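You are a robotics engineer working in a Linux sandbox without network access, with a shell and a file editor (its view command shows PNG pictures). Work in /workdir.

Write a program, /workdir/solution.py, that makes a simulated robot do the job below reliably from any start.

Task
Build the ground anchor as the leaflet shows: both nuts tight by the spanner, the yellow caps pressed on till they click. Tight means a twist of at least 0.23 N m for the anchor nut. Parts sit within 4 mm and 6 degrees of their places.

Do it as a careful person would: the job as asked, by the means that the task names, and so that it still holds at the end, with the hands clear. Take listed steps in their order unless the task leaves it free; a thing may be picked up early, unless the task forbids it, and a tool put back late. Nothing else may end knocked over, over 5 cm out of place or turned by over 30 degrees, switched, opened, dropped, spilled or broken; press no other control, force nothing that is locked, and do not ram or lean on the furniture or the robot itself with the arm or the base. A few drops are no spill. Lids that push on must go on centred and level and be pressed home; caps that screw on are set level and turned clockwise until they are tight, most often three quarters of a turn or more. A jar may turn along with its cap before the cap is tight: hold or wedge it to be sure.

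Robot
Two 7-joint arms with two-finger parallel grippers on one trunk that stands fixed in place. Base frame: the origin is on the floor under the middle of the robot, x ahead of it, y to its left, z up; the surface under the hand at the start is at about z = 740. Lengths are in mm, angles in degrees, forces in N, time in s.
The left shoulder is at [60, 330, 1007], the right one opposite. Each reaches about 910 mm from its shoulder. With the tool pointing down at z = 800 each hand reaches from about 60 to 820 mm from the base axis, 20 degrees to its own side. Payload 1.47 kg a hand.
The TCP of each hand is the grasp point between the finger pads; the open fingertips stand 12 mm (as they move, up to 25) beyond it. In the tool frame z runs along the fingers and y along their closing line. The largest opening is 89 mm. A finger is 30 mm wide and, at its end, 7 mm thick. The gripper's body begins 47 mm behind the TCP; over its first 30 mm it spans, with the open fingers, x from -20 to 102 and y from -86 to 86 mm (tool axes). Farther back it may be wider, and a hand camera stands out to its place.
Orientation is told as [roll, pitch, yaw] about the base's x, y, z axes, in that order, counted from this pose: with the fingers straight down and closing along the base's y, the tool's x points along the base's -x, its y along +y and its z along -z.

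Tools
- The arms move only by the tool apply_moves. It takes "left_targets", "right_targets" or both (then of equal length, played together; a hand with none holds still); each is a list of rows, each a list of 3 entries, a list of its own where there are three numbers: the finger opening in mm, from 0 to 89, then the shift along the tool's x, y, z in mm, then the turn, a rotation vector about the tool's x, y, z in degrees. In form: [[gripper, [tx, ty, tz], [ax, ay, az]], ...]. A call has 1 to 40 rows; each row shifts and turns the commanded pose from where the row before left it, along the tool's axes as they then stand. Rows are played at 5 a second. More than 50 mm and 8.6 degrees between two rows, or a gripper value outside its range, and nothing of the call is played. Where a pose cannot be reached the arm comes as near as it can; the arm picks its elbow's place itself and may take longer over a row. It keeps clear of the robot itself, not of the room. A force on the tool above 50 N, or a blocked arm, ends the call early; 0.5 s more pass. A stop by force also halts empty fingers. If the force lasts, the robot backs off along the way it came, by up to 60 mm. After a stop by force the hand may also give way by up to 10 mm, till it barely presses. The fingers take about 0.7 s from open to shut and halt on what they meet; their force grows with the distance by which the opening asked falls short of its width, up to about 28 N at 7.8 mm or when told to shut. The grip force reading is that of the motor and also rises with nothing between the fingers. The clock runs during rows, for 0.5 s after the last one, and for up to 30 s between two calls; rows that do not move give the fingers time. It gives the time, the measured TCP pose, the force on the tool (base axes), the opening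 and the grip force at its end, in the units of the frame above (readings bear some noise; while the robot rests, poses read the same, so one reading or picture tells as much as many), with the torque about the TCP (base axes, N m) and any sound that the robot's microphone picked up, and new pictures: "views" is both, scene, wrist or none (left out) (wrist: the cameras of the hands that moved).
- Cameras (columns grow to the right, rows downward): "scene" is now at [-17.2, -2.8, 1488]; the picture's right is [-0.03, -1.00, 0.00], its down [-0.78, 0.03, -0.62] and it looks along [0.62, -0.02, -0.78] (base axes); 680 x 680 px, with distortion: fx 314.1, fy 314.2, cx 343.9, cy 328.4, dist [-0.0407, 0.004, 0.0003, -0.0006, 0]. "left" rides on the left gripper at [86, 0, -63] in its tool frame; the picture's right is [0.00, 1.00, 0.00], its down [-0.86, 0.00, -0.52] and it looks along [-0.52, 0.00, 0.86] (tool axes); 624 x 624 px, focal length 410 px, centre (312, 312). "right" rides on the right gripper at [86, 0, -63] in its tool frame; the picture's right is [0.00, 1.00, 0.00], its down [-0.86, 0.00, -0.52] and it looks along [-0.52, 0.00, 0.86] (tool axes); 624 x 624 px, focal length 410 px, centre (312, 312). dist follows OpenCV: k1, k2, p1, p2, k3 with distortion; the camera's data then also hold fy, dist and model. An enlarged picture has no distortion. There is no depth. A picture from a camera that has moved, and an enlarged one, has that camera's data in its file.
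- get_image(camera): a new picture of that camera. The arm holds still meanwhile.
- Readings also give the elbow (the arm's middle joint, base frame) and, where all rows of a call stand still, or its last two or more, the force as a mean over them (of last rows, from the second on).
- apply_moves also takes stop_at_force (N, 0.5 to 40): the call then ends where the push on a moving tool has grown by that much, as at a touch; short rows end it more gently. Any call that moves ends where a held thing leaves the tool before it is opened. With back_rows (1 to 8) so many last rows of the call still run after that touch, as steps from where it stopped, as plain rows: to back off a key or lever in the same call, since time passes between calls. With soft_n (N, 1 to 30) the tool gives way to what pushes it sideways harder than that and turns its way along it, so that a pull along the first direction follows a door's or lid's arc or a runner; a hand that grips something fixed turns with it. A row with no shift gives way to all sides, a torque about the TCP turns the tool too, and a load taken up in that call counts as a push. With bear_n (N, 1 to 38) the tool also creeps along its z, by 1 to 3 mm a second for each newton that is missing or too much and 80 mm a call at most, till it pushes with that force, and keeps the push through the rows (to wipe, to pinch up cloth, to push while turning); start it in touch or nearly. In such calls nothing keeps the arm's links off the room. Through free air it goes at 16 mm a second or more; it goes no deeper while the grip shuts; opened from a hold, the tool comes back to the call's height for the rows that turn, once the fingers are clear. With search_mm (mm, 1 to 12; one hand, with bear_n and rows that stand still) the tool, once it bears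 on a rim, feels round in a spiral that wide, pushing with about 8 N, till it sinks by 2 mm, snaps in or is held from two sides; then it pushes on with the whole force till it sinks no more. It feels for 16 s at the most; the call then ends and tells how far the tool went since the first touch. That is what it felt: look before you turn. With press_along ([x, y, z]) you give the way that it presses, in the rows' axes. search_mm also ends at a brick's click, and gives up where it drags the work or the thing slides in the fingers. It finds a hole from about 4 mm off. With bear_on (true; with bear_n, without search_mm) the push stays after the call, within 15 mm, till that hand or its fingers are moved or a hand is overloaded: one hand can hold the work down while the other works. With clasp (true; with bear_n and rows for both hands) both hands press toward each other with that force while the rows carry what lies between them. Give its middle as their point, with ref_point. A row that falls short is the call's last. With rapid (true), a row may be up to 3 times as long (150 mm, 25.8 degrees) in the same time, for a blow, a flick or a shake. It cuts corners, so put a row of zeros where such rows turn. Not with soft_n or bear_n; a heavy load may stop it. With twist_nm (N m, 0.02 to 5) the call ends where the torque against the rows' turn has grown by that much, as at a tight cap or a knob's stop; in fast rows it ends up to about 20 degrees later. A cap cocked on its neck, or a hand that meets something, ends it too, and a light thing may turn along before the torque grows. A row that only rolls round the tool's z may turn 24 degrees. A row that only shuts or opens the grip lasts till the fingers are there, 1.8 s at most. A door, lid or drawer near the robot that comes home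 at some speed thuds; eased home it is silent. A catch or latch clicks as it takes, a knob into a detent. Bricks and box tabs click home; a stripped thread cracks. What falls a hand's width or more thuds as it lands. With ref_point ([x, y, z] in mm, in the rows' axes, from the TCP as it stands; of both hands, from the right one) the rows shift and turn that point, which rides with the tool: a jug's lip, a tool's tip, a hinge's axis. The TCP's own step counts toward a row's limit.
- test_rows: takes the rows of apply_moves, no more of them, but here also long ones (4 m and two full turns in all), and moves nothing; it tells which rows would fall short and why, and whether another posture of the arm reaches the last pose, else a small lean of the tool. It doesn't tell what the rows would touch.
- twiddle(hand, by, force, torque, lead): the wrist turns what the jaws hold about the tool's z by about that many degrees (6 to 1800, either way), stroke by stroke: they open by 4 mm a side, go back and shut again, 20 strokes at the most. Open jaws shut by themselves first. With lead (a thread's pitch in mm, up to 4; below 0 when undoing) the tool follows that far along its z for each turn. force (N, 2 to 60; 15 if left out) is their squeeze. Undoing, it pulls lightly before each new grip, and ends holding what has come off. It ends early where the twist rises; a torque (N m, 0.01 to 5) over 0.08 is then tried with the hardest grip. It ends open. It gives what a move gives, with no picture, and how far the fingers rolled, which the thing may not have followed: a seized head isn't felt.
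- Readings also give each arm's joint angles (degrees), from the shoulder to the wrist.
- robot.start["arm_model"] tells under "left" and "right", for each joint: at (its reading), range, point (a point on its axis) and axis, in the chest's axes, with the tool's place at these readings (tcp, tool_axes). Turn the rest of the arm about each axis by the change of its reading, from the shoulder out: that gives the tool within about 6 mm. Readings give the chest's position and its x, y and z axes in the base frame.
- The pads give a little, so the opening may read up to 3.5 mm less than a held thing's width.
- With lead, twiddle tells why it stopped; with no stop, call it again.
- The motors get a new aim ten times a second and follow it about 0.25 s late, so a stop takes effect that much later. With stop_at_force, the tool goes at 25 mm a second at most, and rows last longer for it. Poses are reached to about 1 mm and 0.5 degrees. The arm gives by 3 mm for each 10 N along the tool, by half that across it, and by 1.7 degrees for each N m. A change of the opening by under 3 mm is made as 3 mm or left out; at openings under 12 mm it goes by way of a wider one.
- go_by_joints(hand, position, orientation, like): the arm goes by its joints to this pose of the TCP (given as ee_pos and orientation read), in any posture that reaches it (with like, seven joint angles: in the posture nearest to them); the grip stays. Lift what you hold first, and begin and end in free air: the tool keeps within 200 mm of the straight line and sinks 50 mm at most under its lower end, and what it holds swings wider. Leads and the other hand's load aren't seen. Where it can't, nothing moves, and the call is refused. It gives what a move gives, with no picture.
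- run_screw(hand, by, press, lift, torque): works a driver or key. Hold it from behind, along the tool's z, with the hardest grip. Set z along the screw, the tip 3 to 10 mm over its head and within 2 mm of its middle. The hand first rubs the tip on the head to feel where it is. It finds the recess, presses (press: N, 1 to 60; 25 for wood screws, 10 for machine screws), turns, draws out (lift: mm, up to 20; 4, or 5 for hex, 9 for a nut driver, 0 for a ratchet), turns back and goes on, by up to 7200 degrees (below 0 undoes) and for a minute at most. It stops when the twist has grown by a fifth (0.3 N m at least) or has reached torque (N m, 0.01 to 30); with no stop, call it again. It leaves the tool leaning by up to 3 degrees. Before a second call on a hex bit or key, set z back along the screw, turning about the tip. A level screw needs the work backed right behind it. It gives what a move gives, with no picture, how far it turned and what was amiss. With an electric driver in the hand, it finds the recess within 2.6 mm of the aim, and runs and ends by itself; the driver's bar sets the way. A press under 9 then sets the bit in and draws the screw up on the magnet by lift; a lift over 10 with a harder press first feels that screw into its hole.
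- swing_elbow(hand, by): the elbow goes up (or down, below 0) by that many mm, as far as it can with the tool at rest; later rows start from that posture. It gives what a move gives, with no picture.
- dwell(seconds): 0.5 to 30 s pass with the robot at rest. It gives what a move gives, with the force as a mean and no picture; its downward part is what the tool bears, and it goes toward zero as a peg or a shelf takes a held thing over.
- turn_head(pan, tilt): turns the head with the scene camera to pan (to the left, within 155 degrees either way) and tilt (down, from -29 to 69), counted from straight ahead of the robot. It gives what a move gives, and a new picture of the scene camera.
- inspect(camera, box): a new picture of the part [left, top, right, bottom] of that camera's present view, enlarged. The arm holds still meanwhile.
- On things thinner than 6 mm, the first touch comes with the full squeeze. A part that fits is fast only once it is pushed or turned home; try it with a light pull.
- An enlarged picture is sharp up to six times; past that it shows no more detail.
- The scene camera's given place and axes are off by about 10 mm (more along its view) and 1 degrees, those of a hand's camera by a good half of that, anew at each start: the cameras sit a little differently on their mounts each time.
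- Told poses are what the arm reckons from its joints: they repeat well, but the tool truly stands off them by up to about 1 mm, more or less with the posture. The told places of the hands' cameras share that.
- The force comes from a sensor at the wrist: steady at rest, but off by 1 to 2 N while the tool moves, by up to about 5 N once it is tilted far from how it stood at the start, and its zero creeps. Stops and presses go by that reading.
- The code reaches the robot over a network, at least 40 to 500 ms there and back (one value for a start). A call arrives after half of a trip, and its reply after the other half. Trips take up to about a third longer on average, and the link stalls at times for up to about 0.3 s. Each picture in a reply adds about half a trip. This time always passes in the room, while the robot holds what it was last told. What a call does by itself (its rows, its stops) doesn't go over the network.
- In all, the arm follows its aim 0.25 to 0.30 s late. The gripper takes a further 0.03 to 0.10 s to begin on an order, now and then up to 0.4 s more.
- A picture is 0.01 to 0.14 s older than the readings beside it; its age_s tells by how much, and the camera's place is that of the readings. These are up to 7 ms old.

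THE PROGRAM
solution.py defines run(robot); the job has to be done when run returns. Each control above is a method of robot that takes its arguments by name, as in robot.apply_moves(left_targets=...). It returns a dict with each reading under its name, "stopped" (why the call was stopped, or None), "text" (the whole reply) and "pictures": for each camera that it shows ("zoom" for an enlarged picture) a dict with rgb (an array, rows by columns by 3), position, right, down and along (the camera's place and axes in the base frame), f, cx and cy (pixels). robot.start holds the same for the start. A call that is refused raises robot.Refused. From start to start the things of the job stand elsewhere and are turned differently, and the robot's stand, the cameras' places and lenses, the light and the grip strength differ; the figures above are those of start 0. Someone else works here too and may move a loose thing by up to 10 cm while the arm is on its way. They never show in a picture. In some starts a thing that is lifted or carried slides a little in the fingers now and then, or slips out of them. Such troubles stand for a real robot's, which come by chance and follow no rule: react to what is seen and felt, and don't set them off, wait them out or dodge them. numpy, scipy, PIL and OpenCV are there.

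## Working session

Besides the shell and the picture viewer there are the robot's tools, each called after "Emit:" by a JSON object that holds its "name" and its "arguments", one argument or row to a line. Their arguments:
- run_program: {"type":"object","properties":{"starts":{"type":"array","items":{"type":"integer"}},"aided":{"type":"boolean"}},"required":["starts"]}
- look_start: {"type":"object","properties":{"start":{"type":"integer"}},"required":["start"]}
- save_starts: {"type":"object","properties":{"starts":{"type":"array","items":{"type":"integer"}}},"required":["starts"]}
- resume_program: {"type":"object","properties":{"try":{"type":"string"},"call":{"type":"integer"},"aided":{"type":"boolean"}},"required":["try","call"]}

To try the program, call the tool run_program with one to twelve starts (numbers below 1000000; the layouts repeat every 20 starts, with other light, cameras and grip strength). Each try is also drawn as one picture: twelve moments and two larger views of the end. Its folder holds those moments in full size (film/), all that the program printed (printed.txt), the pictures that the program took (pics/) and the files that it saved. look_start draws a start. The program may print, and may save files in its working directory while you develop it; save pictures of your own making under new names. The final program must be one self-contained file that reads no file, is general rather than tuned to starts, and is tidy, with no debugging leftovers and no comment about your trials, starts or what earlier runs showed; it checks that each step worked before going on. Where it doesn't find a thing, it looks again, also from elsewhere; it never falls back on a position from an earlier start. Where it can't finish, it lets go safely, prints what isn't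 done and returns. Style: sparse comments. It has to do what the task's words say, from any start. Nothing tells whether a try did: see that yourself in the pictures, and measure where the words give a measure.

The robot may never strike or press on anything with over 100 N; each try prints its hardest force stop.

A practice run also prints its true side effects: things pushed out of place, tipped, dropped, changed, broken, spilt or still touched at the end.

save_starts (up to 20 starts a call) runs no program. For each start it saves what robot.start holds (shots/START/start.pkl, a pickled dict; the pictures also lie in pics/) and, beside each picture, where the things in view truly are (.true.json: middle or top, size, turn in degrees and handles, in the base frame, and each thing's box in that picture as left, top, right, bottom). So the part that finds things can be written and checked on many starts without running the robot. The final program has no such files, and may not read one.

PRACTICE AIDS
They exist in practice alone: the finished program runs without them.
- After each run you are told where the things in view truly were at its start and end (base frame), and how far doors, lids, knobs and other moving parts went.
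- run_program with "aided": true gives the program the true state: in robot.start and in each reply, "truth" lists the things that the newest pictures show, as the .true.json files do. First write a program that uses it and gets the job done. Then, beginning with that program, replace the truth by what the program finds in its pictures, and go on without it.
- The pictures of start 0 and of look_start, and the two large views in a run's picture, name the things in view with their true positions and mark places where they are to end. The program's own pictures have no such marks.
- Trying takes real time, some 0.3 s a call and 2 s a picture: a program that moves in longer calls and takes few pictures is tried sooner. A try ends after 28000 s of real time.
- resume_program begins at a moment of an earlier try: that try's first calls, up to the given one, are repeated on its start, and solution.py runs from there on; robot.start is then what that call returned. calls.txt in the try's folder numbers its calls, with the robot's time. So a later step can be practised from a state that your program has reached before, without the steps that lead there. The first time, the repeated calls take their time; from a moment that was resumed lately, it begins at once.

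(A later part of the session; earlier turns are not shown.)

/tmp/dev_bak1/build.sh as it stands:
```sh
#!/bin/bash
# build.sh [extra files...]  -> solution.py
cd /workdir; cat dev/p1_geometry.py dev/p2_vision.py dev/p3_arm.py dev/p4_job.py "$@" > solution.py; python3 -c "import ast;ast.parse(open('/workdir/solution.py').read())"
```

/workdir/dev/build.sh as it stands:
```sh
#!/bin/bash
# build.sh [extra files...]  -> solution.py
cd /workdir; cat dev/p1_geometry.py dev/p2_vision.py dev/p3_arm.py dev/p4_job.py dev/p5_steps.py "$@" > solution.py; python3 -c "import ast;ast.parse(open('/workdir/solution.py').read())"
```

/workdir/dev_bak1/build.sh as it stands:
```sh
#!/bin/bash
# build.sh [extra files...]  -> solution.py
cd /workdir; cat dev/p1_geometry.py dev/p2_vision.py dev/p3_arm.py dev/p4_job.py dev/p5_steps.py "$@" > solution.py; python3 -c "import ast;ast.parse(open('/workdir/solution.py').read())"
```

```bash
cd /workdir/dev; cat p3_arm.py
```

```text
# ---------------------------------------------------------------- arms

class Arm:
    """One arm with its camera. aim is the commanded pose, pose the measured one."""

    def __init__(self, robot, side):
        self.robot, self.side = robot, side
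        self.sign = 1 if side == "left" else -1
        self.shoulder = SHOULDER * [1, self.sign, 1]
        self.reply, self.lens = robot.start, robot.start["pictures"][side]
        self.aim, self.grip = self.pose, OPEN
        self.mount, self.gains = CAMERA_MOUNT, 1.0
        self.anchor = None
        self.part, self.held, self.origin = None, None, None
        self.clicks = 0

    def reading(self, name):
        return np.array(self.reply[f"{self.side}_{name}"], float)

    @property
    def pose(self):
        angles = Rotation.from_euler("xyz", self.reading("orientation"), degrees=True)
        return Pose(self.reading("ee_pos"), angles.as_matrix() @ DOWN)

    @property
    def width(self):
        return float(self.reading("gripper_width"))

    def call(self, control, **arguments):
        try:
            self.reply = getattr(self.robot, control)(**arguments)
        except self.robot.Refused as refusal:
            raise Trouble(f"{control} was refused: {refusal}") from refusal
        self.clicks += bool(re.search(r"heard:.*(snap|click)", self.reply["text"]))
        return self.reply

    def bearing(self, point):
        return np.degrees(np.arctan2(point[1] - self.shoulder[1], point[0] - self.shoulder[0]))

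    def within_reach(self, pose):
        """The pose, drawn toward the shoulder if the arm is too short for it."""
        x, y, z = pose(WRIST) - self.shoulder
        excess = np.hypot(x, y) - 76 - np.sqrt(max(615.0 ** 2 - z ** 2, 0.0))
        return pose.shifted(-max(excess, 0.0) * unit(np.array([x, y, 0.0])))

    def tuck(self):
        """Brings the elbow back in line with shoulder and wrist, from where it tends to wander outward."""
        joints, swivel = self.reading("joint angles"), -self.sign * self.bearing(self.aim(WRIST))
        if abs(wrap(joints[0] - swivel)) > 32 and not self.part:
            with suppress(Trouble):
                self.call("go_by_joints", hand=self.side, position=self.reading("ee_pos").tolist(),
                          orientation=self.reading("orientation").tolist(),
                          like=[float(angle) for angle in (swivel, -10, 0, 115, 0, 75, joints[6])])
                self.aim = self.pose

    def roll(self, pose):
        """About how far the wrist is rolled from the middle of its range in that pose."""
        return wrap(hand_yaw(pose) - self.bearing(pose.p) - 180)

    @staticmethod
    def route(start, goal, step, swing=None):
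        (lean0, yaw0), (lean1, yaw1) = lean_and_yaw(start.R @ DOWN), lean_and_yaw(goal.R @ DOWN)
        swing = wrap(yaw1 - yaw0) if swing is None else swing
        n = int(np.ceil(max(norm(goal.p - start.p) / step, np.hypot(swing, norm(lean1 - lean0)) / 7.7, 1)))
        return [Pose(start.p + t * (goal.p - start.p), hand_axes(yaw0 + t * swing, lean0 + t * (lean1 - lean0)))
                for t in np.arange(1, n + 1) / n]

    def play(self, poses, grip=None, **options):
        """Goes through the poses; tells whether it got to the last one without a stop."""
        if grip is not None:
            self.grip = float(np.clip(grip, 0, OPEN))
        for first in range(0, len(poses), 40):
            path, rows = [self.aim], []
            for pose in poses[first:first + 40]:
                step = path[-1].inv() @ pose
                shift, twist = step.p.round(1), vector_of(step.R).round(1)  # the robot rounds rows
                rows.append([self.grip, shift.tolist(), twist.tolist()])
                path.append(path[-1] @ Pose(shift, turn(twist)))
            self.call("apply_moves", **{f"{self.side}_targets": rows}, **options)
            stopped = self.reply["stopped"]
            brisk = not stopped and max(norm(row[1]) for row in rows) > 1.9
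            self.aim = self.nearest_on(path) if stopped else path[-1]
            if not self.follow(0.35 if brisk else 0.0) or stopped:
                return False
        return True

    def follow(self, share):
        """Draws the reckoned aim toward the measured pose; tells whether the two roughly agreed."""
        miss, twist = self.pose.p - self.aim.p, vector_of(self.pose.R @ self.aim.R.T)
        if norm(miss) > (1.3 if share else 5.0) or norm(twist) > 2.5:
            share = 1.0
        self.aim = Pose(self.aim.p + share * miss, turn(share * twist) @ self.aim.R)
        return norm(miss) < 6 and norm(twist) < 3

    def nearest_on(self, path):
        here, best = self.pose, None
        for a, b in zip(path, path[1:]):
            for t in np.linspace(0, 1, 41):
                q = Pose(a.p + t * (b.p - a.p), turn(t * vector_of(b.R @ a.R.T)) @ a.R)
                gap = norm(q.p - here.p) + 0.3 * norm(vector_of(q.R @ here.R.T))
                if best is None or gap < best[0]:
                    best = gap, q
        return best[1]

    def move(self, *goals, step=30.0, grip=None, rest=1, **options):
        poses = [self.aim]
        for goal in goals:
            poses += self.route(poses[-1], goal, step)
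        return self.play(poses[1:] + poses[-1:] * rest, grip, **options)

    def travel(self, goal, height, grip=None):
        """Goes to the goal with the TCP no lower than height on the way, and the wrist turning the way it can."""
        swing = wrap(hand_yaw(goal) - hand_yaw(self.aim))
        if norm(goal.p[:2] - self.aim.p[:2]) < 12 and abs(swing) < 12:
            return self.move(goal, grip=grip)
        rolled = self.sign * self.reading("joint angles")[6]
        wanted = self.roll(goal) - rolled + self.bearing(goal.p) - self.bearing(self.aim.p)
        swing += 360 * round((wanted - swing) / 360)
        up, over = (pose.raised(max(0.0, height - pose.p[2])) for pose in (self.aim, goal))
        return self.play(self.route(self.aim, up, 30) + self.route(up, over, 30, swing)
                         + self.route(over, goal, 30) + [goal], grip)

    def rise(self, by):
        return self.move(self.aim.raised(by), step=8, rest=0)

    def feel(self, goal, force, step=1.5):
        """Moves slowly toward the goal till the push grows by force; tells whether it got there."""
        return self.move(goal, step=step, rest=0, stop_at_force=force)

    def bear(self, force, rows=3, **options):
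        """Pushes along the fingers with that force."""
        self.call("apply_moves", **{f"{self.side}_targets": [[self.grip, [0, 0, 0], [0, 0, 0]]] * rows},
                  bear_n=force, **options)
        self.aim = self.pose

    def twiddle(self, by, **options):
        self.call("twiddle", hand=self.side, by=by, **options)
        self.aim, self.grip = self.pose, self.width
        return bool(self.reply["stopped"])

        self.play([self.aim] * 4, opening)

    def view_pose(self, point, distance, yaw, pitch=0.0, roll=0.0):
        """The tool pose that shows the point in the middle of the picture."""
        axes = hand_axes(yaw, spin(yaw) @ [roll, pitch, 0])
        return self.within_reach(Pose(np.asarray(point) - axes @ self.mount([0, 0, distance]), axes))

    def look(self, point=None, radius=None):
        """A picture from the hand's camera, enlarged around the point if one is given."""
        if point is None:
            picture = self.robot.get_image(camera=self.side)["pictures"][self.side]
        else:
            whole = View(self.lens, self.pose @ self.mount)
            size = whole.image.shape[0]
            half = int(np.clip(1.12 * radius * whole.scale(point), size / 12, size / 2))
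            u = np.clip(np.round(whole.pixels(point)), half, size - half).astype(int).tolist()
            frame = [u[0] - half, u[1] - half, u[0] + half, u[1] + half]
            picture = self.robot.inspect(camera=self.side, box=frame)["pictures"]["zoom"]
        tool = Pose(self.pose.p, told_camera(picture).R @ CAMERA_MOUNT.R.T)
        return View(picture, tool @ self.mount, tool, self.width, self.gains)
```

```bash
cd /workdir/dev; cat p4_job.py
```

```text
# ---------------------------------------------------------------- parts

class Grip:
    """A way to hold a part: the tool's pose in the part's frame and the width between the pads."""

    def __init__(self, point, yaw, tips, width, play=5.0, cost=0.0):
        self.hold = Pose([point[0], point[1], tips + tip_reach(width)], hand_axes(yaw))
        self.width, self.opening, self.cost = width, min(width + 2 * play, OPEN), cost


class Part:
    """height: of its frame over a flat surface; rest: the same over the board as it lies ready."""

    def __init__(self, shape, height, rest, side, grips, leeway=(8.0, 4.0, 1.0), close_shape=None):
        self.shape, self.height, self.rest, self.side = shape, height, rest, side
        self.grips, self.leeway, self.name = grips, leeway, shape.name
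        self.close_shape = close_shape or shape
        self.round = shape.period != 360

    def blocks(self, place):
        points, tube = place(self.shape.edges[:, :3]), self.shape.tube
        groups = points[:, None] if tube else [points]
        return [((g[:, 0].min() - tube, g[:, 0].max() + tube, g[:, 1].min() - tube, g[:, 1].max() + tube),
                 place.p[2] + tube) for g in groups]


def bow_grips():
    for point in arc((-22, 0), 42, 46, 115, 245, n=13):
        yaw = np.degrees(np.arctan2(point[4], point[3]))
        for flip in (0, 180):
            yield Grip(point, yaw + flip, -4.0, 13.5, play=7.0, cost=abs(point[1]) / 400)


def round_grips(step, tips, width):
    return [Grip((0, 0), yaw, tips, width) for yaw in range(0, 360, step)]


RING = Part(RING_SHAPE, 6.0, 10.0, 1, list(bow_grips()), leeway=(8.0, 5.0, 8.0))
CLAMP = Part(CLAMP_SHAPE, 14.0, 14.0, 1,
             [Grip((-9.5, 0), yaw, -7.0, 47.0, play=4.0) for yaw in (90, 270)]
             + [Grip((-9.5, 0), yaw, -6.0, 76.0, play=4.0, cost=0.05) for yaw in (0, 180)])
WASHER = Part(WASHER_SHAPE, 3.0, 11.0, -1, round_grips(15, -6.0, 26.0))
NUT = Part(NUT_SHAPE, 8.0, 14.0, -1, round_grips(60, -6.5, 17.0))
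CAP = Part(CAP_SHAPE, 15.0, 15.0, -1, round_grips(15, -9.0, 26.0))
SPANNER = Part(SPANNER_SHAPE, 7.0, 17.0, 0, [Grip((SHANK_HOLD, SHANK_Y), 180, -8.5, 13.5)], close_shape=HEAD_SHAPE)


def locate(view, shape, guess, reach, leeway, yaw_range=6):
    """The shape's pose near the guess, or None."""
    for _, level in match(view, shape, guess.p, reach, (guess.yaw - yaw_range, guess.yaw + yaw_range), 2):
        start = Pose(level.p, turn(lean_and_yaw(guess.R)[0]) @ (level.R if shape.period else spin(guess.yaw)))
        pose, support = refine([view], shape, start, leeway, Pose(guess.p, start.R))
        if support > 0.5 and shape.coloured(view, pose):
            return pose
    return None


# ---------------------------------------------------------------- the workplace

class Bench:
    """Getting about, finding the anchor, and finding, taking and putting down the parts."""

    def __init__(self, robot):
        self.robot = robot
        self.left, self.right = Arm(robot, "left"), Arm(robot, "right")
        self.rough = None
        self.blocks, self.fitted = list(BLOCKS), []
        self.missed, self.homes = [], {}

    def ground(self, points, margin=0.0):
        """The height of what stands fast under the points, all in the anchor's frame."""
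        heights = np.full(np.shape(points)[:-1], TABLE)
        for limits, top in self.blocks:
            heights = np.maximum(heights, np.where(inside(points, limits, margin), top, TABLE))
        return heights

    def go(self, arm, goal, grip=None):
        cruise = (arm.anchor or self.rough).p[2] + STUD_TOP + 55
        if not arm.travel(goal, cruise, grip):
            raise Trouble("a move was cut short")
        if goal.p[2] > cruise + 70:
            arm.tuck()

    def park(self, arm):
        near = self.rough.p if self.rough else np.array([0.0, 0.0, TABLE_Z - TABLE])
        goal = Pose([340.0, near[1] + arm.sign * 470, near[2] + 230], hand_axes(arm.sign * 150))
        if arm.travel(goal, near[2] + 150, None if arm.part else 20):
            arm.tuck()

    def view(self, arm, point, radius, distance, about, pitch=0.0):
        """Goes to look at the point from one side, keeping clear of what stands behind the board."""
        stand = arm.view_pose(point, distance, arm.anchor.yaw + arm.sign * about, pitch)
        beyond = arm.anchor.inv()(stand(HAND))[:, 0].max() - BOARD_BOX[1] - 25
        self.go(arm, stand.shifted(-max(beyond, 0.0) * arm.anchor.R[:, 0]), None if arm.part else OPEN)
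        return arm.look(point, radius)

    def use(self, arm):
        other = self.right if arm is self.left else self.left
        if self.rough is None:
            arm.tuck()
            other.tuck()
            self.find_anchor()
        if abs(other.aim.p[1] - self.rough.p[1]) < 440:
            self.park(other)
        if arm.anchor is None:
            self.calibrate(arm)

    # ---- the anchor

    def find_anchor(self):
        picture = self.robot.start["pictures"]["scene"]
        for head in ((0, 55), (25, 50), (-25, 50), None):
            view = View(picture, told_camera(picture))
            slab = find_slab(view, [450.0, 0.0, TABLE_Z - TABLE + SLAB], (400, 550))
            if slab:
                self.rough = slab.raised(-SLAB)
                return
            if head:
                self.park(self.left)
                self.park(self.right)
                picture = self.robot.turn_head(pan=head[0], tilt=head[1])["pictures"]["scene"]
        raise Trouble("the slab was not found")

    def survey(self, arm):
        """A wide view of the slab from the hand, and the anchor's rough pose in it."""
        near = arm.anchor or self.rough
        for about, pitch in ((90, 20), (135, 12), (60, 12)):
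            self.go(arm, arm.view_pose(near.p, 330, arm.sign * about, pitch))
            view = arm.look()
            slab = find_slab(view, near.raised(SLAB).p, (220, 240), 2.0)
            if slab:
                return view, slab.raised(-SLAB)
        raise Trouble("the hand's camera does not show the slab")

    def calibrate(self, arm):
        """Finds the camera's true place on the hand and the anchor's pose from several views of the rivets."""
        view, first = self.survey(arm)
        grey = np.median(view.colours(first(box(-68, 70, -80, 80, SLAB, n=20)[:, :3])), axis=0)
        arm.gains = arm.gains * grey.mean() / grey
        sigma = np.array([6, 6, 9, 0.7, 0.7, 0.7, 25, 25, 8, 8])

        def unpack(x):
            return CAMERA_MOUNT @ Pose(x[:3], turn(x[3:6])), Pose(first.p + x[6:9], spin(x[9]) @ first.R)

        def misses(x):
            mount, anchor = unpack(x)
            return np.concatenate([(view.pixels(anchor(RIVETS[k]), view.tool @ mount) - u) / view.scale(anchor.p)
                                   for view, k, u in sightings])

        x, sightings, anchor = np.zeros(10), [], first
        views = [(280, 90, 20, 0, (0, 0)), (280, 90, 20, 0, (0, 110)), (280, 90, 20, 0, (0, -110)),
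                 (175, 90, 0, 0, (0, 0)), (210, 30, 0, 0, (0, 0)), (210, 60, 0, 20, (0, 0)), (210, 120, 0, -20, (0, 0)),
                 (190, 180, 0, 0, (0, 0)), (200, 235, 0, 0, (0, 0)), (260, 135, 0, 0, (0, 0)),
                 (190, 150, 24, 0, (0, 0)), (230, 60, 10, 0, (-50, 0)), (230, 110, -10, 0, (0, 0))]
        for count, (distance, about, pitch, roll, aside) in enumerate(views, 1):
            self.go(arm, arm.view_pose(anchor([*aside, 0]), distance, arm.sign * about, pitch, roll), OPEN)
            reach = 16 if sightings else 40
            view = arm.look(anchor.p, 64 + reach)
            sighted = find_rivets(view, anchor, reach)
            if sighted:
                sightings += [(view, k, view.pixels(point)) for k, point in sighted.items()]
                x = least_squares(lambda x: np.r_[misses(x) / 0.6, x / sigma], x, loss="soft_l1").x
                arm.mount, anchor = unpack(x)
            if count >= 9 and len(sightings) >= 26 and np.median(np.abs(misses(x))) < 0.4:
                arm.anchor = anchor
                return
        raise Trouble("the rivets could not be made out")

    def find_again(self, arm):
        """Finds the anchor anew by its rivets, in case it has been moved."""
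        for attempt, about in enumerate((90, 150, 90, 150, 210)):
            near = arm.anchor if attempt < 2 else self.survey(arm)[1]
            self.go(arm, arm.view_pose(near.p, 240, arm.sign * about), OPEN)
            sighted = find_rivets(arm.look(near.p, 104), near, 40)
            if sighted:
                seen, model = np.array(list(sighted.values())), RIVETS[list(sighted)]
                R = spin(np.angle(np.vdot((model - model.mean(0)) @ [1, 1j, 0], seen @ [1, 1j, 0]), deg=True))
                found = Pose(seen.mean(0) - R @ model.mean(0), R)
                if norm(found(RIVETS) - arm.anchor(RIVETS)) > 4:
                    arm.anchor = found
                return
        raise Trouble("the rivets could not be made out")

    def see(self, arm, part, place, leeway, reach=5, yaw_range=8):
        """Looks for the part at its place on the anchor, from other sides if need be; gives its pose or None."""
        guess = arm.anchor @ place
        middle = guess(part.shape.edges[:, :3].mean(0))
        for about in (180, 110, 40) if part.round else (90, 150, 210):
            self.go(arm, arm.view_pose(middle, 140 + 1.5 * part.shape.radius, arm.sign * about), max(arm.grip, 60))
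            view = arm.look(middle, part.shape.radius + reach + 3)
            pose = locate(view, part.shape, guess, reach, leeway, 30 if part.round else yaw_range)
            if pose:
                return pose
        return None

    # ---- finding and taking parts

    def candidates(self, arm, part):
        """Looks over the workplace, the likelier spots first, and yields the poses of what may be the part."""
        side = part.side or -1
        board, table = [BOARD + part.rest], [TABLE + part.height]
        spots = [(0, 205 * side, board), (-100, 0, board)][::1 if part.side else -1]
        spots += [(0, 0, [PLATE + part.height, CLAMP_TOP + part.height, board[0]]), (-20, -205 * side, board),
                  (-110, 205 * side, table), (60, 205 * side, table), (-20, 400 * side, table)]
        doubtful = []
        for x, y, levels in spots:
            centre = arm.anchor([x, y, BOARD])
            self.go(arm, arm.view_pose(centre, 340, arm.anchor.yaw + arm.sign * 90, 22), OPEN)
            view = arm.look(centre, 135)
            for level in levels:
                for score, start in match(view, part.shape, arm.anchor([x, y, level]), 150, count=5):
                    if score > 0.3 and part.shape.coloured(view, start):
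                        pose, support = refine([view], part.shape, start, (5.0, *part.leeway[1:]))
                        if support > 0.4 and self.lies_free(part, arm.anchor.inv() @ pose):
                            if score + support > 1.4:
                                yield view, pose
                            else:
                                doubtful.append((score + support, view, pose))
        for _, view, pose in sorted(doubtful, key=lambda find: -find[0]):
            yield view, pose

    def lies_free(self, part, local):
        under = self.ground(local(part.shape.edges[:, :3])).max()
        built_in = any(other is part and norm((place.p - local.p)[:2]) < 12 for other, place in self.fitted)
        return not built_in and -30 < local.p[2] - part.height - under < 30

    def crowding(self, arm, view, part, pose, grip):
        """How much stands in the fingers' way for this grip; infinite where the hand must not go."""
        tool, half, tip = pose @ grip.hold, grip.opening / 2, tip_reach(grip.width)
        hull = [(x, s * (half + y), tip - z) for x in np.linspace(-15, 15, 7) for s in (-1, 1)
                for y, z in ((-3, 0), (2, 0), (7, 0), (14, 10), (14, 35), (18, 40), (40, 60))]
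        hull += [(x, y, -47) for x in (-20, 40, 103) for y in (-30, 0, 30)]
        q = arm.anchor.inv()(tool(hull))
        q[:, 2] += max(0.0, (arm.anchor.inv() @ pose).p[2] - part.height - q[:, 2].min())
        if (self.ground(q, 1.0) > q[:, 2] + 2.5).any() or q[:, 0].max() > BOARD_BOX[1] + 45:
            return np.inf
        soles = tool([(x, s * y, tip) for x in np.linspace(-18, 18, 13) for s in (-1, 1)
                      for y in np.linspace(grip.width / 2 + 2, half + 11, 7)])
        rgb = view.colours(soles)
        other = blueness(rgb) < 0.08
        if part is RING:
            other &= redness(rgb) < 0.05
        return 4 * float(other.mean()) + max(0.0, q[:, 0].max() - BOARD_BOX[1]) / 400

    def choose_grip(self, arm, view, part, pose, place):
        best = np.inf, None
        for grip in part.grips:
            tool = pose @ grip.hold
            roll = max(abs(arm.roll(at @ grip.hold)) for at in ([pose, arm.anchor @ place] if place else [pose]))
            if roll < 160 and norm(arm.within_reach(tool).p - tool.p) < 25:
                misses = sum(norm(tool.p - old.p) < 15 and abs(wrap(hand_yaw(tool) - hand_yaw(old), 180)) < 25
                             for old in self.missed)
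                cost = grip.cost + (roll / 200) ** 4 / 4 + misses + self.crowding(arm, view, part, pose, grip)
                best = min(best, (cost, grip), key=lambda option: option[0])
        return best[1]

    def take(self, arm, part, place=None):
        """Picks the part up, with a grip that also suits the place where it is to go."""
        if arm.part is part:
            return
        failed = []
        for _ in range(6):
            for view, pose in self.candidates(arm, part):
                if sum(norm(pose.p - point) < 10 for point in failed) >= 3:
                    continue
                grip = self.choose_grip(arm, view, part, pose, place)
                if grip:
                    if self.grasp(arm, part, pose, grip, view):
                        return
                    failed.append(pose.p)
                    self.missed.append(pose @ grip.hold)
                    break
            else:
                break
        raise Trouble(f"no {part.name} could be picked up")

    def grasp(self, arm, part, pose, grip, overview):
        shape = part.close_shape
        self.go(arm, (pose @ grip.hold).raised(26), grip.opening)
        view = arm.look(pose(shape.edges[:, :3].mean(0)), shape.radius + 9)
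        near = locate(view, shape, pose, 8, part.leeway)
        if near is None:
            return False
        if part in (RING, SPANNER) and norm(near.p - pose.p) < 5:
            near = refine([view, overview], part.shape, near, part.leeway)[0]
        goal = near @ grip.hold
        arm.move(goal.raised(14))
        arm.feel(goal, 4, step=3)
        floor = near.p[2] - part.height + tip_reach(grip.width)
        if arm.pose.p[2] < max(goal.p[2], floor) + 1.8:
            arm.set_grip(grip.width - 10)
            if -4.5 < arm.width - grip.width < 3:
                arm.part, arm.held = part, arm.pose.inv() @ near
                arm.origin = self.homes.setdefault(part, near) if part is SPANNER else near
                arm.rise(14)
                return True
            arm.set_grip(grip.opening)
        arm.rise(30)
        return False

    def in_hand(self, arm, view=None):
        """Looks how the part now sits in the fingers; tells how far it has slid."""
        part, shape = arm.part, arm.part.close_shape
        view = view or arm.look((arm.pose @ arm.held)(shape.edges[:, :3].mean(0)), shape.radius + 8)
        leeway = {RING: (3.0, 4.0, 8.0), SPANNER: (3.0, 1.0, 0.7)}.get(part, (2.0, 1.0, 3.0))
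        pose = locate(view, shape, view.tool @ arm.held, 8, leeway)
        if pose is None:
            raise Trouble(f"the {part.name} is not seen in the fingers")
        before, arm.held = arm.held, view.tool.inv() @ pose
        return norm(arm.held.p - before.p)

    @staticmethod
    def let_go(arm):
        arm.set_grip(arm.width + 8)
        arm.part = None
        arm.rise(30)

    def put_back(self, arm):
        """Sets what the hand holds down where it was taken from."""
        self.go(arm, arm.origin.raised(16) @ arm.held.inv())
        with suppress(Trouble):
            self.in_hand(arm)
        goal = arm.origin @ arm.held.inv()
        arm.move(goal.raised(10))
        arm.feel(goal.raised(-3), 2.5)
        self.let_go(arm)

    def free_hand(self, arm):
        """After a mishap: lifts the hand clear and puts back what it still holds."""
        arm.aim = arm.pose
        if arm.part and arm.reading("grasp_force") < 8:
            arm.part = None
        arm.rise(30)
        if arm.part:
            self.put_back(arm)
```

```bash
cd /workdir/dev; cat p5_steps.py; cat hook.py dropper.py t1.py off.py
```

```text
# ---------------------------------------------------------------- the job

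class Job(Bench):
    def __init__(self, robot):
        super().__init__(robot)
        left, right = self.left, self.right
        self.steps = [("the ring laid in its groove", left, self.lay_ring), ("the clamp put on", left, self.lay_clamp)]
        for text, arm, action in (("washer put on", right, self.lay_washer), ("nut run down", right, self.run_nut),
                                  ("nut tightened", left, self.tighten), ("cap pressed on", right, self.press_cap)):
            self.steps += [(f"the {side} {text}", arm, partial(action, stud=stud))
                           for side, stud in zip(("left", "right"), STUDS)]
        self.steps.insert(8, ("the spanner put back", left, self.return_spanner))

    def build(self):
        """Works through the steps. Each looks at its own result; after a miss it first looks what is there."""
        while self.steps:
            name, arm, action = self.steps[0]
            for attempt in range(6):
                try:
                    self.use(arm)
                    if attempt and not arm.part:
                        self.find_again(arm)
                    action(arm, again=attempt > 0)
                    break
                except Trouble as trouble:
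                    print(f"{name}: {trouble}")
                    self.clear(arm)
            else:
                return
            self.steps.pop(0)

    def clear(self, arm):
        for _ in range(3):
            try:
                return self.free_hand(arm)
            except Trouble as trouble:
                print(f"freeing the {arm.side} hand: {trouble}")

    # ---- bringing parts to the anchor

    def sight(self, arm, shape, place, view):
        """Corrects the anchor's pose by a mark on it; tells whether the mark was where it belongs."""
        guess = arm.anchor @ place
        pose = locate(view, shape, guess, 4, (2.0, 0.7, 0.05), 3 if shape is STUD_PAIR else 30)
        if pose:
            R = spin(pose.yaw) if shape is STUD_PAIR else arm.anchor.R
            arm.anchor = Pose(pose.p - R @ place.p, R)
        return pose

    def bring(self, arm, place, hover, again):
        """Carries the held part to just over its place, by the studs or the nut as they are seen from there."""
        def goal(height):
            return (arm.anchor @ place).raised(height) @ arm.held.inv()

        shape, mark = STUD_PAIR, Pose([STUDS[0][0], 0, STUD_TOP])
        if arm.part is CAP:
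            shape, mark = NUT_SHAPE, Pose([*place.p[:2], NUT_TOP])
        if arm.part is RING:
            self.go(arm, goal(hover + 8))
        else:
            for extra in (0, 20, 10):
                stand = goal(hover + 12)
                front = arm.held(arm.part.shape.edges[:, :3])[:, 0].max()
                rear = (stand.inv() @ arm.anchor @ mark)(shape.edges[:, :3])[:, 0].min()
                self.go(arm, stand.shifted((rear - max(front, 15) + 5 - extra) * unit(stand.R[:, 0] * [1, 1, 0])))
                if self.sight(arm, shape, mark, arm.look(arm.anchor(mark.p), shape.radius + 6)):
                    break
            else:
                if not again:
                    raise Trouble("the anchor is not where it was")
        self.in_hand(arm)
        for _ in range(3):
            if Pose(R=goal(hover).R @ DOWN).tilt > 14:
                raise Trouble(f"the {arm.part.name} sits askew in the fingers")
            arm.move(goal(hover + 6), goal(hover))
            if self.in_hand(arm) < 0.4:
                break
        return goal(0)

    def set_on(self, arm, again, part, place, hover, on, stop=-1.5, yaw=180):
        """Fetches a part and lowers it till it bears, less than on above its place; it stays in the fingers."""
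        self.take(arm, part, None if part.round else place)
        if part.round:
            place = Pose(place.p, spin(yaw + (Pose(R=DOWN) @ arm.held).yaw))
        for attempt in range(3):
            goal = self.bring(arm, place, hover, again or attempt > 0)
            arm.feel(goal.raised(stop), 2, step=0.7)
            if arm.pose.p[2] - goal.p[2] > on and part.round:
                arm.bear(3, search_mm=3)
            if arm.pose.p[2] - goal.p[2] < on:
                return
            arm.rise(hover)
        raise Trouble(f"the {part.name} did not go on")

    def built(self, part, place):
        self.fitted.append((part, place))
        self.blocks += part.blocks(place)

    def sits(self, arm, part, place, shift, angle):
        pose = self.see(arm, part, place, (3.0, 3.0, 4.0))
        if pose is None:
            return False
        off = (arm.anchor @ place).inv() @ pose
        return norm(off.p) < shift and (off.tilt if part.round else norm(vector_of(off.R))) < angle

    def lay(self, arm, again, part, place, shift, **how):
        if not (again and self.sits(arm, part, place, shift, 4)):
            self.set_on(arm, again, part, place, **how)
            self.let_go(arm)
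            if not self.sits(arm, part, place, shift, 4):
                raise Trouble(f"the {part.name} does not sit in its place")
        self.built(part, place)

    def lay_ring(self, arm, again):
        self.lay(arm, again, RING, Pose([GROOVE_X, 0, PLATE + 6]), 2.8, hover=38, on=8)

    def lay_clamp(self, arm, again):
        self.lay(arm, again, CLAMP, Pose([STUDS[0][0], 0, CLAMP_TOP]), 2.2, hover=32, on=4)

    def lay_washer(self, arm, again, stud):
        place = Pose(stud + WASHER_TOP * UP)
        if again:
            self.push_down(arm, place)
        self.lay(arm, again, WASHER, place, 2.2, hover=17, on=8, stop=4)

    def push_down(self, arm, place):
        """Strokes down the stud with a fingertip on either side, which frees a washer that hangs askew."""
        flat = Pose(arm.anchor(place.p) + tip_reach(14) * UP, hand_axes(arm.anchor.yaw + 180))
        self.go(arm, flat.raised(28), 14)
        for _ in range(2):
            if arm.feel(flat.raised(4), 3, step=0.8):
                break
            arm.bear(5, search_mm=2)
        arm.rise(30)

    # ---- nuts

    def run_nut(self, arm, again, stud):
        place = Pose(stud + NUT_TOP * UP)
        nut = again and self.see(arm, NUT, place.raised(4), (2.0, 6.0, 3.0))
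        if nut and norm((nut.p - arm.anchor(stud))[:2]) < 3:
            self.go(arm, self.nut_grip(arm, nut).raised(16), 27)
            arm.feel(self.nut_grip(arm, nut), 4)
        else:
            self.set_on(arm, again, NUT, place, hover=15, on=10.2, stop=7)
            arm.bear(5)
            arm.part = None
        above = 9.5
        for _ in range(7):
            stopped = arm.twiddle(720, lead=PITCH, torque=FINGER_TWIST)
            guess = Pose(arm.anchor(place.raised(max(above - 3, 0)).p), spin(hand_yaw(arm.pose)))
            nut = locate(arm.look(guess.p, 20), NUT_SHAPE, guess, 6, (2.0, 4.0, 1.0), 30)
            if nut is None:
                arm.rise(30)
                nut = self.see(arm, NUT, place.raised(max(above - 3, 0)), (2.0, 4.0, 1.0))
                if nut is None:
                    raise Trouble("the nut is not on its stud")
                self.go(arm, self.nut_grip(arm, nut).raised(16), 27)
            above = nut.p[2] - arm.anchor(place.p)[2]
            if stopped and above < 1.3:
                arm.rise(30)
                return self.built(NUT, place)
            arm.move(arm.aim.raised(2), rest=0)
            arm.feel(self.nut_grip(arm, nut), 4)
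        raise Trouble("the nut did not run down")

    @staticmethod
    def nut_grip(arm, nut):
        yaw = hand_yaw(arm.aim) - np.clip(arm.roll(arm.aim), -30, 30)
        return Pose(nut.p + (tip_reach(17) - 6) * UP, hand_axes(yaw + wrap(nut.yaw - yaw, 60)))

    def tighten(self, arm, again, stud):
        """Slides the spanner onto the nut and pulls it round clockwise, taking a new bite where the swing ends."""
        self.take(arm, SPANNER)
        middle, end = (25, -50) if stud[1] > 0 else (40, -38)
        for _ in range(4):
            nut, rest = self.engage(arm, Pose(stud + NUT_TOP * UP), middle)

            def twist():
                force, torque = arm.reading("force") - rest[0], arm.reading("ft_torque") - rest[1]
                return torque[2] + np.cross(arm.pose.p - nut.p, force)[2] / 1000

            def swing(angle):
                along = (arm.pose @ arm.held).R[:, 0]
                relief = np.clip(0.1 * (arm.reading("force") - rest[0]) @ along, -1, 1) * along
                return arm.move(arm.aim.turned(angle * UP, nut.p).shifted(relief), rest=2)

            most = 0.0
            while most < TIGHT_TWIST and (arm.anchor.inv() @ arm.pose @ arm.held).yaw > end and swing(-2.5):
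                most = max(most, twist())
            for _ in range(6):
                swing(0.8)
                if twist() < 0.08:
                    break
            swing(1.0)
            engaged = self.on_nut(arm, nut)
            self.disengage(arm, twist)
            if most >= TIGHT_TWIST and engaged:
                return
        raise Trouble("the nut did not come tight")

    def engage(self, arm, place, middle):
        """Slides the jaw over the nut's flats; gives the nut's pose and the sensor's readings in free air."""
        def goal(back, lift=0.0):
            yaw = arm.anchor.yaw + middle
            yaw += wrap(nut.yaw - JAW_ANGLE - yaw, 60) if nut else 0
            point = arm.anchor(place.p) - back * spin(yaw + JAW_ANGLE)[:, 0]
            return Pose(point + (0.4 + lift) * UP, spin(yaw)) @ arm.held.inv()

        for aside in (36, -36, 36, -36):
            nut = None
            stand = goal(0, 16)
            self.go(arm, stand.shifted((stand @ arm.held).R @ [8, aside, 0]))
            nut = self.sight(arm, NUT_SHAPE, place, arm.look(arm.anchor(place.p), 20))
            if nut is None:
                continue
            middle = (arm.anchor.inv() @ goal(26) @ arm.held).yaw
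            arm.move(goal(26, 16))
            self.in_hand(arm)
            arm.move(goal(26, 12))
            if arm.feel(goal(26), 3, step=3):
                self.in_hand(arm)
                arm.move(goal(22), rest=3)
                rest = arm.reading("force"), arm.reading("ft_torque")
                arm.feel(goal(4.5), 10)
                if norm((arm.pose(arm.held.p) - nut.p)[:2]) < 6.5:
                    return nut, rest
                arm.feel(goal(24), 15, step=3)
            arm.rise(16)
        raise Trouble("the spanner did not go onto the nut")

    @staticmethod
    def on_nut(arm, nut):
        """Whether the nut is seen between the jaws."""
        view = arm.look(nut.p, 26)
        head = locate(view, HEAD_SHAPE, view.tool @ arm.held, 5, (3.0, 1.0, 0.7))
        return norm(((head or view.tool @ arm.held).p - nut.p)[:2]) < 8

    @staticmethod
    def disengage(arm, twist):
        head = arm.pose @ arm.held
        out = -spin(head.yaw + JAW_ANGLE)[:, 0]
        for _ in range(6):
            left = 16 - (arm.pose(arm.held.p) - head.p) @ out
            if left < 1 or arm.feel(arm.aim.shifted(left * out), 10, step=2):
                break
            arm.move(arm.aim.turned((0.7 if twist() > -0.04 else -0.7) * UP, arm.pose(arm.held.p)), rest=2)
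        arm.rise(16)

    def return_spanner(self, arm, again):
        def lies_at_home():
            home = self.homes[SPANNER]
            self.go(arm, arm.view_pose(home([-60, 0, 0]), 270, home.yaw + 180, 15), OPEN)
            return locate(arm.look(home([-70, 0, 0]), 110), SPANNER_SHAPE, home, 14, SPANNER.leeway, 12) is not None

        if again and not arm.part and lies_at_home():
            return
        self.take(arm, SPANNER)
        self.put_back(arm)
        if not lies_at_home():
            raise Trouble("the spanner does not lie where it was")

    # ---- caps

    def press_cap(self, arm, again, stud):
        place = Pose(stud + CAP_TOP * UP)
        if not again:
            arm.clicks = 0
        cap = again and self.see(arm, CAP, place, (2.0, 2.0, 4.0))
        if not cap:
            self.set_on(arm, again, CAP, place, hover=16, on=5, yaw=-90)
            arm.bear(8)
            self.let_go(arm)
        top = Pose(arm.anchor(place.p) + (1 + tip_reach(0)) * UP, hand_axes(arm.anchor.yaw - 90))
        if not arm.clicks:
            self.go(arm, top.raised(12), 0)
            arm.set_grip(0)
            arm.feel(top.raised(-3), 4)
            rest = arm.reading("force")
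            for _ in range(20):
                force = arm.reading("force") - rest
                if arm.clicks or force[2] > 41:
                    break
                push = np.r_[np.clip(0.15 * force[:2], -0.8, 0.8), -1.6]
                arm.play([arm.aim.shifted(push)] * 3)
            arm.rise(30)
        if not self.sits(arm, CAP, place, 3.5, 5):
            raise Trouble("the cap does not sit on its nut")
        if not arm.clicks:
            raise Trouble("the cap did not click")
        self.built(CAP, place)


def run(robot):
    job = Job(robot)
    try:
        job.build()
    finally:
        for arm in (job.left, job.right):
            if arm.part:
                job.clear(arm)
            job.park(arm)
    for name, _, _ in job.steps:
        print(f"not done: {name}")


# ---- dev hook
import pickle as _pk, time as _time, traceback as _tb
np.set_printoptions(precision=2, suppress=True, linewidth=220)
import builtins as _bi
_LOG = open('log.txt', 'w')
def print(*a):
    t = ' '.join(map(str, a)); _LOG.write(t + '\n'); _LOG.flush()
    if t.startswith(('the ', 'not done', 'END', 'freeing', '!')): _bi.print(t[:200])
_S = dict(n=0, calls=0, verbose=True, save=True, job=None)
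_call = Arm.call
def _c(self, control, **a):
    r = _call(self, control, **a); _S['calls'] += 1
    extra = [k for k in r['text'].split('\n') if not k.startswith(('left_', 'right_', 'time_s', 'chest', 'head')) and 'joints allow' not in k and k.strip()]
    extra = [e.replace("the force on the tool changed by as much as was asked; the commanded pose now lies on the row's line, as far along as the tool got", 'touch') for e in extra]
    extra = [e.replace('; the commanded pose is now the measured one', '') for e in extra]
    if control not in ('inspect', 'get_image') and (_S['verbose'] or extra):
        s = self.side
        print(f"  #{_S['calls']} t{r['time_s']} {s[0]} {control[:5]} p{r[s+'_ee_pos']} o{r[s+'_orientation']} F{r[s+'_force']} T{r[s+'_ft_torque']} w{r[s+'_gripper_width']}/{r[s+'_grasp_force']} E{np.round(r[s+'_elbow']).astype(int).tolist()} J{np.round(r[s+'_joint angles']).astype(int).tolist()}".replace(', ', ' '), *extra)
    return r
Arm.call = _c
_look = Arm.look
def _l(self, point=None, radius=None):
    v = _look(self, point, radius); _S['calls'] += 1; _S['n'] += 1; v.n = _S['n']
    if _S['save']:
        cv2.imwrite(f"v{v.n:03d}.png", np.clip(v.image / np.float32(self.gains), 0, 255).round().astype(np.uint8)[:, :, ::-1])
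        an = self.anchor
        _pk.dump(dict(cam=(v.camera.p, v.camera.R), tool=(v.tool.p, v.tool.R), opening=v.opening, f=v.f, centre=v.centre, gains=self.gains, side=self.side, anchor=None if an is None else (an.p, an.R), point=point), open(f"v{v.n:03d}.pkl", 'wb'))
    return v
Arm.look = _l
def ps(p, ref=None):
    if p is None: return 'None'
    if ref is not None: p = ref.inv() @ p
    l, y = lean_and_yaw(p.R if p.R[2, 2] > 0 else p.R @ DOWN)
    return '[%.2f %.2f %.2f | %.1f %.1f y%.1f]' % (*p.p, l[0], l[1], y)
_refine = refine
def refine(views, shape, start, leeway, prior=None):
    pose, sup = _refine(views, shape, start, leeway, prior)
    if shape.name not in ('rivet',):
        v = views[0]; n = getattr(v, 'n', 0)
        print(f"    v{n} {shape.name} {ps(pose)} sup {sup:.2f} col {shape.coloured(v, pose)}" + (f" tool {ps(Pose(R=DOWN) @ v.tool.inv() @ pose)}" if v.tool is not None and norm(v.tool.p - pose.p) < 110 else ''))
        if _S['save']:
            im = getattr(v, 'ov', None)
            if im is None: im = v.ov = np.ascontiguousarray(np.clip(255 * (v.image / 255) ** .7, 0, 255).astype(np.uint8))
            P = shape.outline(pose, v.camera.p)[0]
            for u in v.pixels(P[v.shows(P)]): cv2.circle(im, tuple(np.round(u * 8).astype(int).tolist()), 9, (0, 255, 0) if sup > .5 else (255, 0, 255), -1, cv2.LINE_AA, 3)
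            cv2.putText(im, f'v{n}', (5, 22), 0, .8, (255, 255, 0), 2)
            cv2.imwrite(f"o{n:03d}.jpg", im[:, :, ::-1])
    return pose, sup
_cal = Bench.calibrate
def _k(self, arm):
    vb = _S['verbose']; _S['verbose'] = False
    _cal(self, arm); _S['verbose'] = vb
    d = CAMERA_MOUNT.inv() @ arm.mount
    print('CAL', arm.side, d.p, vector_of(d.R), ps(arm.anchor), arm.gains, 'call', _S['calls'])
Bench.calibrate = _k
def _P(p): return None if p is None else (p.p.tolist(), p.R.tolist())
def _U(p): return None if p is None else Pose(*p)
_PARTS = {p.name: p for p in (RING, CLAMP, WASHER, NUT, CAP, SPANNER)}
def dump(job, name):
    st = {}
    for a in (job.left, job.right):
        st[a.side] = dict(mount=_P(a.mount), gains=np.array(a.gains).tolist(), anchor=_P(a.anchor), aim=_P(a.aim), grip=a.grip, part=a.part and a.part.name, held=_P(a.held), origin=_P(a.origin))
    st.update(rough=_P(job.rough), left_steps=len(job.steps), fitted=[(p.name, _P(q)) for p, q in job.fitted], call=_S['calls'], homes={p.name: _P(q) for p, q in job.homes.items()})
    open(name + '.state', 'w').write(repr(st))
def restore(job, st):
    for a in (job.left, job.right):
        s = st[a.side]; a.mount = _U(s['mount']); a.gains = np.array(s['gains']); a.anchor = _U(s['anchor']); a.aim = _U(s['aim']); a.grip = s['grip']
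        a.part = _PARTS.get(s['part']); a.held = _U(s['held']); a.origin = _U(s['origin'])
    job.homes = {_PARTS[n]: _U(q) for n, q in st.get('homes', {}).items()}
    job.rough = _U(st['rough']); job.steps = job.steps[len(job.steps) - st['left_steps']:]
    for n, q in st['fitted']: job.built(_PARTS[n], _U(q))
class _Proxy:
    def __init__(s, robot):
        s._r = robot; s.Refused = robot.Refused
        s.start = dict(robot.dwell(seconds=0.5)); s.start['pictures'] = {c: robot.get_image(camera=c)['pictures'][c] for c in ('left', 'right')}
    def __getattr__(s, k): return getattr(s._r, k)
def resumed(robot, st):
    j = Job(_Proxy(robot)); restore(j, st); _S['calls'] = st['call'] + 3; _S['job'] = j
    return j
_use = Bench.use
_init = Job.__init__
def _in(self, robot): _init(self, robot); _S['job'] = self
Job.__init__ = _in
_T0 = _time.time()
def _u(self, arm):
    _use(self, arm); n = 11 - len(self.steps); _S['job'] = self
    k = _S.setdefault('tries', {}).setdefault(n, 0); _S['tries'][n] += 1
    print(f'STEP {n}.{k} {self.steps[0][0]} call {_S["calls"]} t {arm.reply["time_s"]} real {_time.time() - _T0:.0f} cpu {_time.process_time():.0f}'); dump(self, f's{n}_{k}')
Bench.use = _u
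_sight = Job.sight
def _si(self, arm, shape, place, view):
    old = arm.anchor; p = _sight(self, arm, shape, place, view)
    print('  SIGHT', shape.name, p and ps(Pose(arm.anchor(place.p), arm.anchor.R), old @ Pose(place.p))); return p
Job.sight = _si
_see = Bench.see
def _se(self, arm, part, place, *a, **k):
    p = _see(self, arm, part, place, *a, **k); print('  SEE', part.name, ps(p, arm.anchor @ place)); return p
Bench.see = _se
_ih = Bench.in_hand
def _i(self, arm, view=None):
    r = _ih(self, arm, view)
    if r > 0.6: print('  SLID %.2f' % r, ps(Pose(R=DOWN) @ arm.held))
    return r
Bench.in_hand = _i
_br = Job.bring
def _b(self, arm, *a):
    g = _br(self, arm, *a); print('  GOAL', ps(g)); return g
Job.bring = _b
_run = run
def run(robot):
    if 'STATE' not in globals(): _run(robot)
    else:
        j = resumed(robot, STATE); j.build(); [j.park(a) for a in (j.left, j.right)]
    print('END left', len(_S['job'].steps), 't', max(a.reply['time_s'] for a in (_S['job'].left, _S['job'].right)), 'real %.0f cpu %.0f' % (_time.time() - _T0, _time.process_time()))


# ---- practice only: lets the held part fall during the next carry
_D = dict(armed=False, rng=None)
_call2 = Arm.call
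def _cd(self, control, **a):
    key = f'{self.side}_targets'
    if _D['armed'] and control == 'apply_moves' and self.part and len(a.get(key, [])) > 5 and 'stop_at_force' not in a:
        rows = a[key]; flat = [k for k, r in enumerate(rows) if np.hypot(*r[1][:2]) > 3]
        if len(flat) > 3:
            lo = _D.get('from', 0.3)
            k = flat[int(_D['rng'].uniform(lo, 1) * len(flat))]
            rows = rows[:k] + [[min(self.width + 12, 89.0), r[1], r[2]] for r in rows[k:k + 2]]
            _D['armed'] = False; name = self.part.name
            r = _call2(self, control, **{**a, key: rows})
            r['stopped'] = 'the held thing left the tool'; self.grip = rows[-1][0]; self.aim = self.pose
            print('! dropped', name, (self.anchor.inv()(self.pose.p)).round())
            return r
    return _call2(self, control, **a)
Arm.call = _cd


def run(robot):
    j = Job(robot); seed = int(abs(robot.start['left_ee_pos'][1]) * 10); _D['rng'] = np.random.default_rng(seed + 1)
    mode = seed % 3; print('! mode', mode)
    j.steps = j.steps[:mode]; j.build()
    lf = Bench.lies_free
    j.lies_free = lambda part, local: lf(j, part, local) and (part is SPANNER or abs(local.p[1]) > 130)
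    j.steps = [('drops',)]
    L, R = j.left, j.right
    todo = [(L, RING, Pose([GROOVE_X, 0, PLATE + 6]), 38), (L, CLAMP, Pose([STUDS[0][0], 0, CLAMP_TOP]), 32)][mode:]
    if mode == 2:
        todo += [(R, p, Pose(s + top * UP), 16) for p, top in ((WASHER, WASHER_TOP), (NUT, NUT_TOP), (CAP, CAP_TOP)) for s in STUDS]
    else:
        todo += [(L, SPANNER, Pose([10, 40, NUT_TOP], spin(25)), 16)]
    for arm, part, place, hover in todo:
        try:
            j.use(arm); j.take(arm, part, place if part in (RING, CLAMP) else None); _D['armed'] = True
            if part.round: place = Pose(place.p, spin((-90 if part is CAP else 180) + (Pose(R=DOWN) @ arm.held).yaw))
            j.go(arm, (arm.anchor @ place).raised(hover + 12) @ arm.held.inv())
        except Trouble as t:
            pass
        j.clear(arm)
    for spot in [(0, -90)] if mode == 2 else [(0, 90), (-70, 0)]:
        c = arm.anchor([*spot, BOARD + 15]); n = _S['n'] + 1
        for about, d, pitch in ((30, 300, 0), (90, 340, 22), (150, 300, 0), (270, 300, 0)):
            j.view(arm, c, 135, d, about, pitch)
        print('! views', n, spot)
import pickle, numpy as np, cv2
for _f in ('p1_geometry','p2_vision','p3_arm','p4_job','p5_steps'): exec(open(f'/workdir/dev/{_f}.py').read())
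np.set_printoptions(precision=2, suppress=True, linewidth=200)
def ld(run, n):
    p = pickle.load(open(f'/workdir/runs/{run}/v{n:03d}.pkl', 'rb')); rgb = cv2.imread(f'/workdir/runs/{run}/v{n:03d}.png')[:, :, ::-1]
    v = View(dict(rgb=rgb, f=p['f'][0], fy=p['f'][1], cx=p['centre'][0] + .5, cy=p['centre'][1] + .5), Pose(*p['cam']), Pose(*p['tool']), p['opening'], p['gains'])
    v.anchor = p['anchor'] and Pose(*p['anchor']); v.point = p['point']; v.n = n
    return v
def ps(p, ref=None):
    if p is None: return 'None'
    if ref is not None: p = ref.inv() @ p
    l, y = lean_and_yaw(p.R if p.R[2, 2] > 0 else p.R @ DOWN)
    return '[%.2f %.2f %.2f | %.1f %.1f y%.1f]' % (*p.p, l[0], l[1], y)
def intool(v, p): return ps(Pose(R=DOWN) @ v.tool.inv() @ p)
def ov(v, items, scale=1, gamma=.7):
    im = np.ascontiguousarray(np.clip(255 * (v.image / 255) ** gamma, 0, 255).astype(np.uint8))
    im = cv2.resize(im, None, fx=scale, fy=scale, interpolation=cv2.INTER_CUBIC)
    for (shape, pose), col in zip(items, [(0, 255, 0), (255, 0, 255), (255, 255, 0)]):
        P = shape.outline(pose, v.camera.p)[0]
        for u in v.pixels(P[v.shows(P)]): cv2.circle(im, tuple(np.round(((u + .5) * scale - .5) * 8).astype(int).tolist()), 9, col, -1, cv2.LINE_AA, 3)
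    return im
def out(ims, cols=3, name='/tmp/m.png'):
    H = max(i.shape[0] for i in ims); W = max(i.shape[1] for i in ims); rows = (len(ims) + cols - 1) // cols; cols = min(cols, len(ims))
    M = np.zeros((rows * H, cols * W, 3), np.uint8)
    for k, i in enumerate(ims):
        if i.ndim == 2: i = np.dstack([i] * 3)
        M[(k // cols) * H:(k // cols) * H + i.shape[0], (k % cols) * W:(k % cols) * W + i.shape[1]] = np.clip(i, 0, 255)
    cv2.imwrite(name, M[:, :, ::-1])
```

```bash
cd /workdir; dev/build.sh; ls runs | tail -30; cat dev/mont.py; ls runs/025_start21 | head -80; cat runs/025_start21/printed.txt | tail -40
```

```text
023_start22
023_start28
023_start30
023_start33
023_start34
023_start35
023_start36
023_start37
023_start38
023_start39
024_start21
024_start22
024_start28
024_start33
024_start34
024_start35
024_start36
024_start37
025_start20
025_start21
025_start22
025_start24
025_start25
025_start26
025_start28
025_start29
025_start32
025_start35
025_start36
025_start39
import sys
from PIL import Image
out=sys.argv[1]; cols=int(sys.argv[2]); sz=int(sys.argv[3]); fs=sys.argv[4:]
rows=(len(fs)+cols-1)//cols
W=Image.new('RGB',(cols*sz,rows*sz))
for i,f in enumerate(fs):
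    rot=f.endswith(':r'); f=f[:-2] if rot else f
    im=Image.open(f).convert('RGB')
    if rot: im=im.rotate(180)
    s=sz/max(im.size)
    im=im.resize((int(im.size[0]*s),int(im.size[1]*s)),Image.LANCZOS)
    W.paste(im,((i%cols)*sz,(i//cols)*sz))
W.save(out)
calls.txt
film
film.png
log.txt
o011.jpg
o012.jpg
o013.jpg
o014.jpg
o015.jpg
o016.jpg
pics
printed.txt
s10_0.state
s10_1.state
s10_2.state
solution.py
v001.pkl
v001.png
v002.pkl
v002.png
v003.pkl
v003.png
v004.pkl
v004.png
v005.pkl
v005.png
v006.pkl
v006.png
v007.pkl
v007.png
v008.pkl
v008.png
v009.pkl
v009.png
v010.pkl
v010.png
v011.pkl
v011.png
v012.pkl
v012.png
v013.pkl
v013.png
v014.pkl
v014.png
v015.pkl
v015.png
v016.pkl
v016.png
v017.pkl
v017.png
v018.pkl
v018.png
v019.pkl
v019.png
v020.pkl
v020.png
v021.pkl
v021.png
v022.pkl
v022.png
v023.pkl
v023.png
v024.pkl
v024.png
! mode 0
! dropped ring [ 29. 112.  88.]
! dropped clamp [19.  8. 89.]
! dropped spanner [-88.  -9.  88.]
! views 17 (0, 90)
! views 21 (-70, 0)
```

```bash
cd /workdir; python3 dev/mont.py /tmp/m.png 4 480 runs/025_start21/v0{17,18,19,20,21,22,23,24}.png runs/025_start22/v0{17,18,19,20}.png
```

```text
(no output)
```

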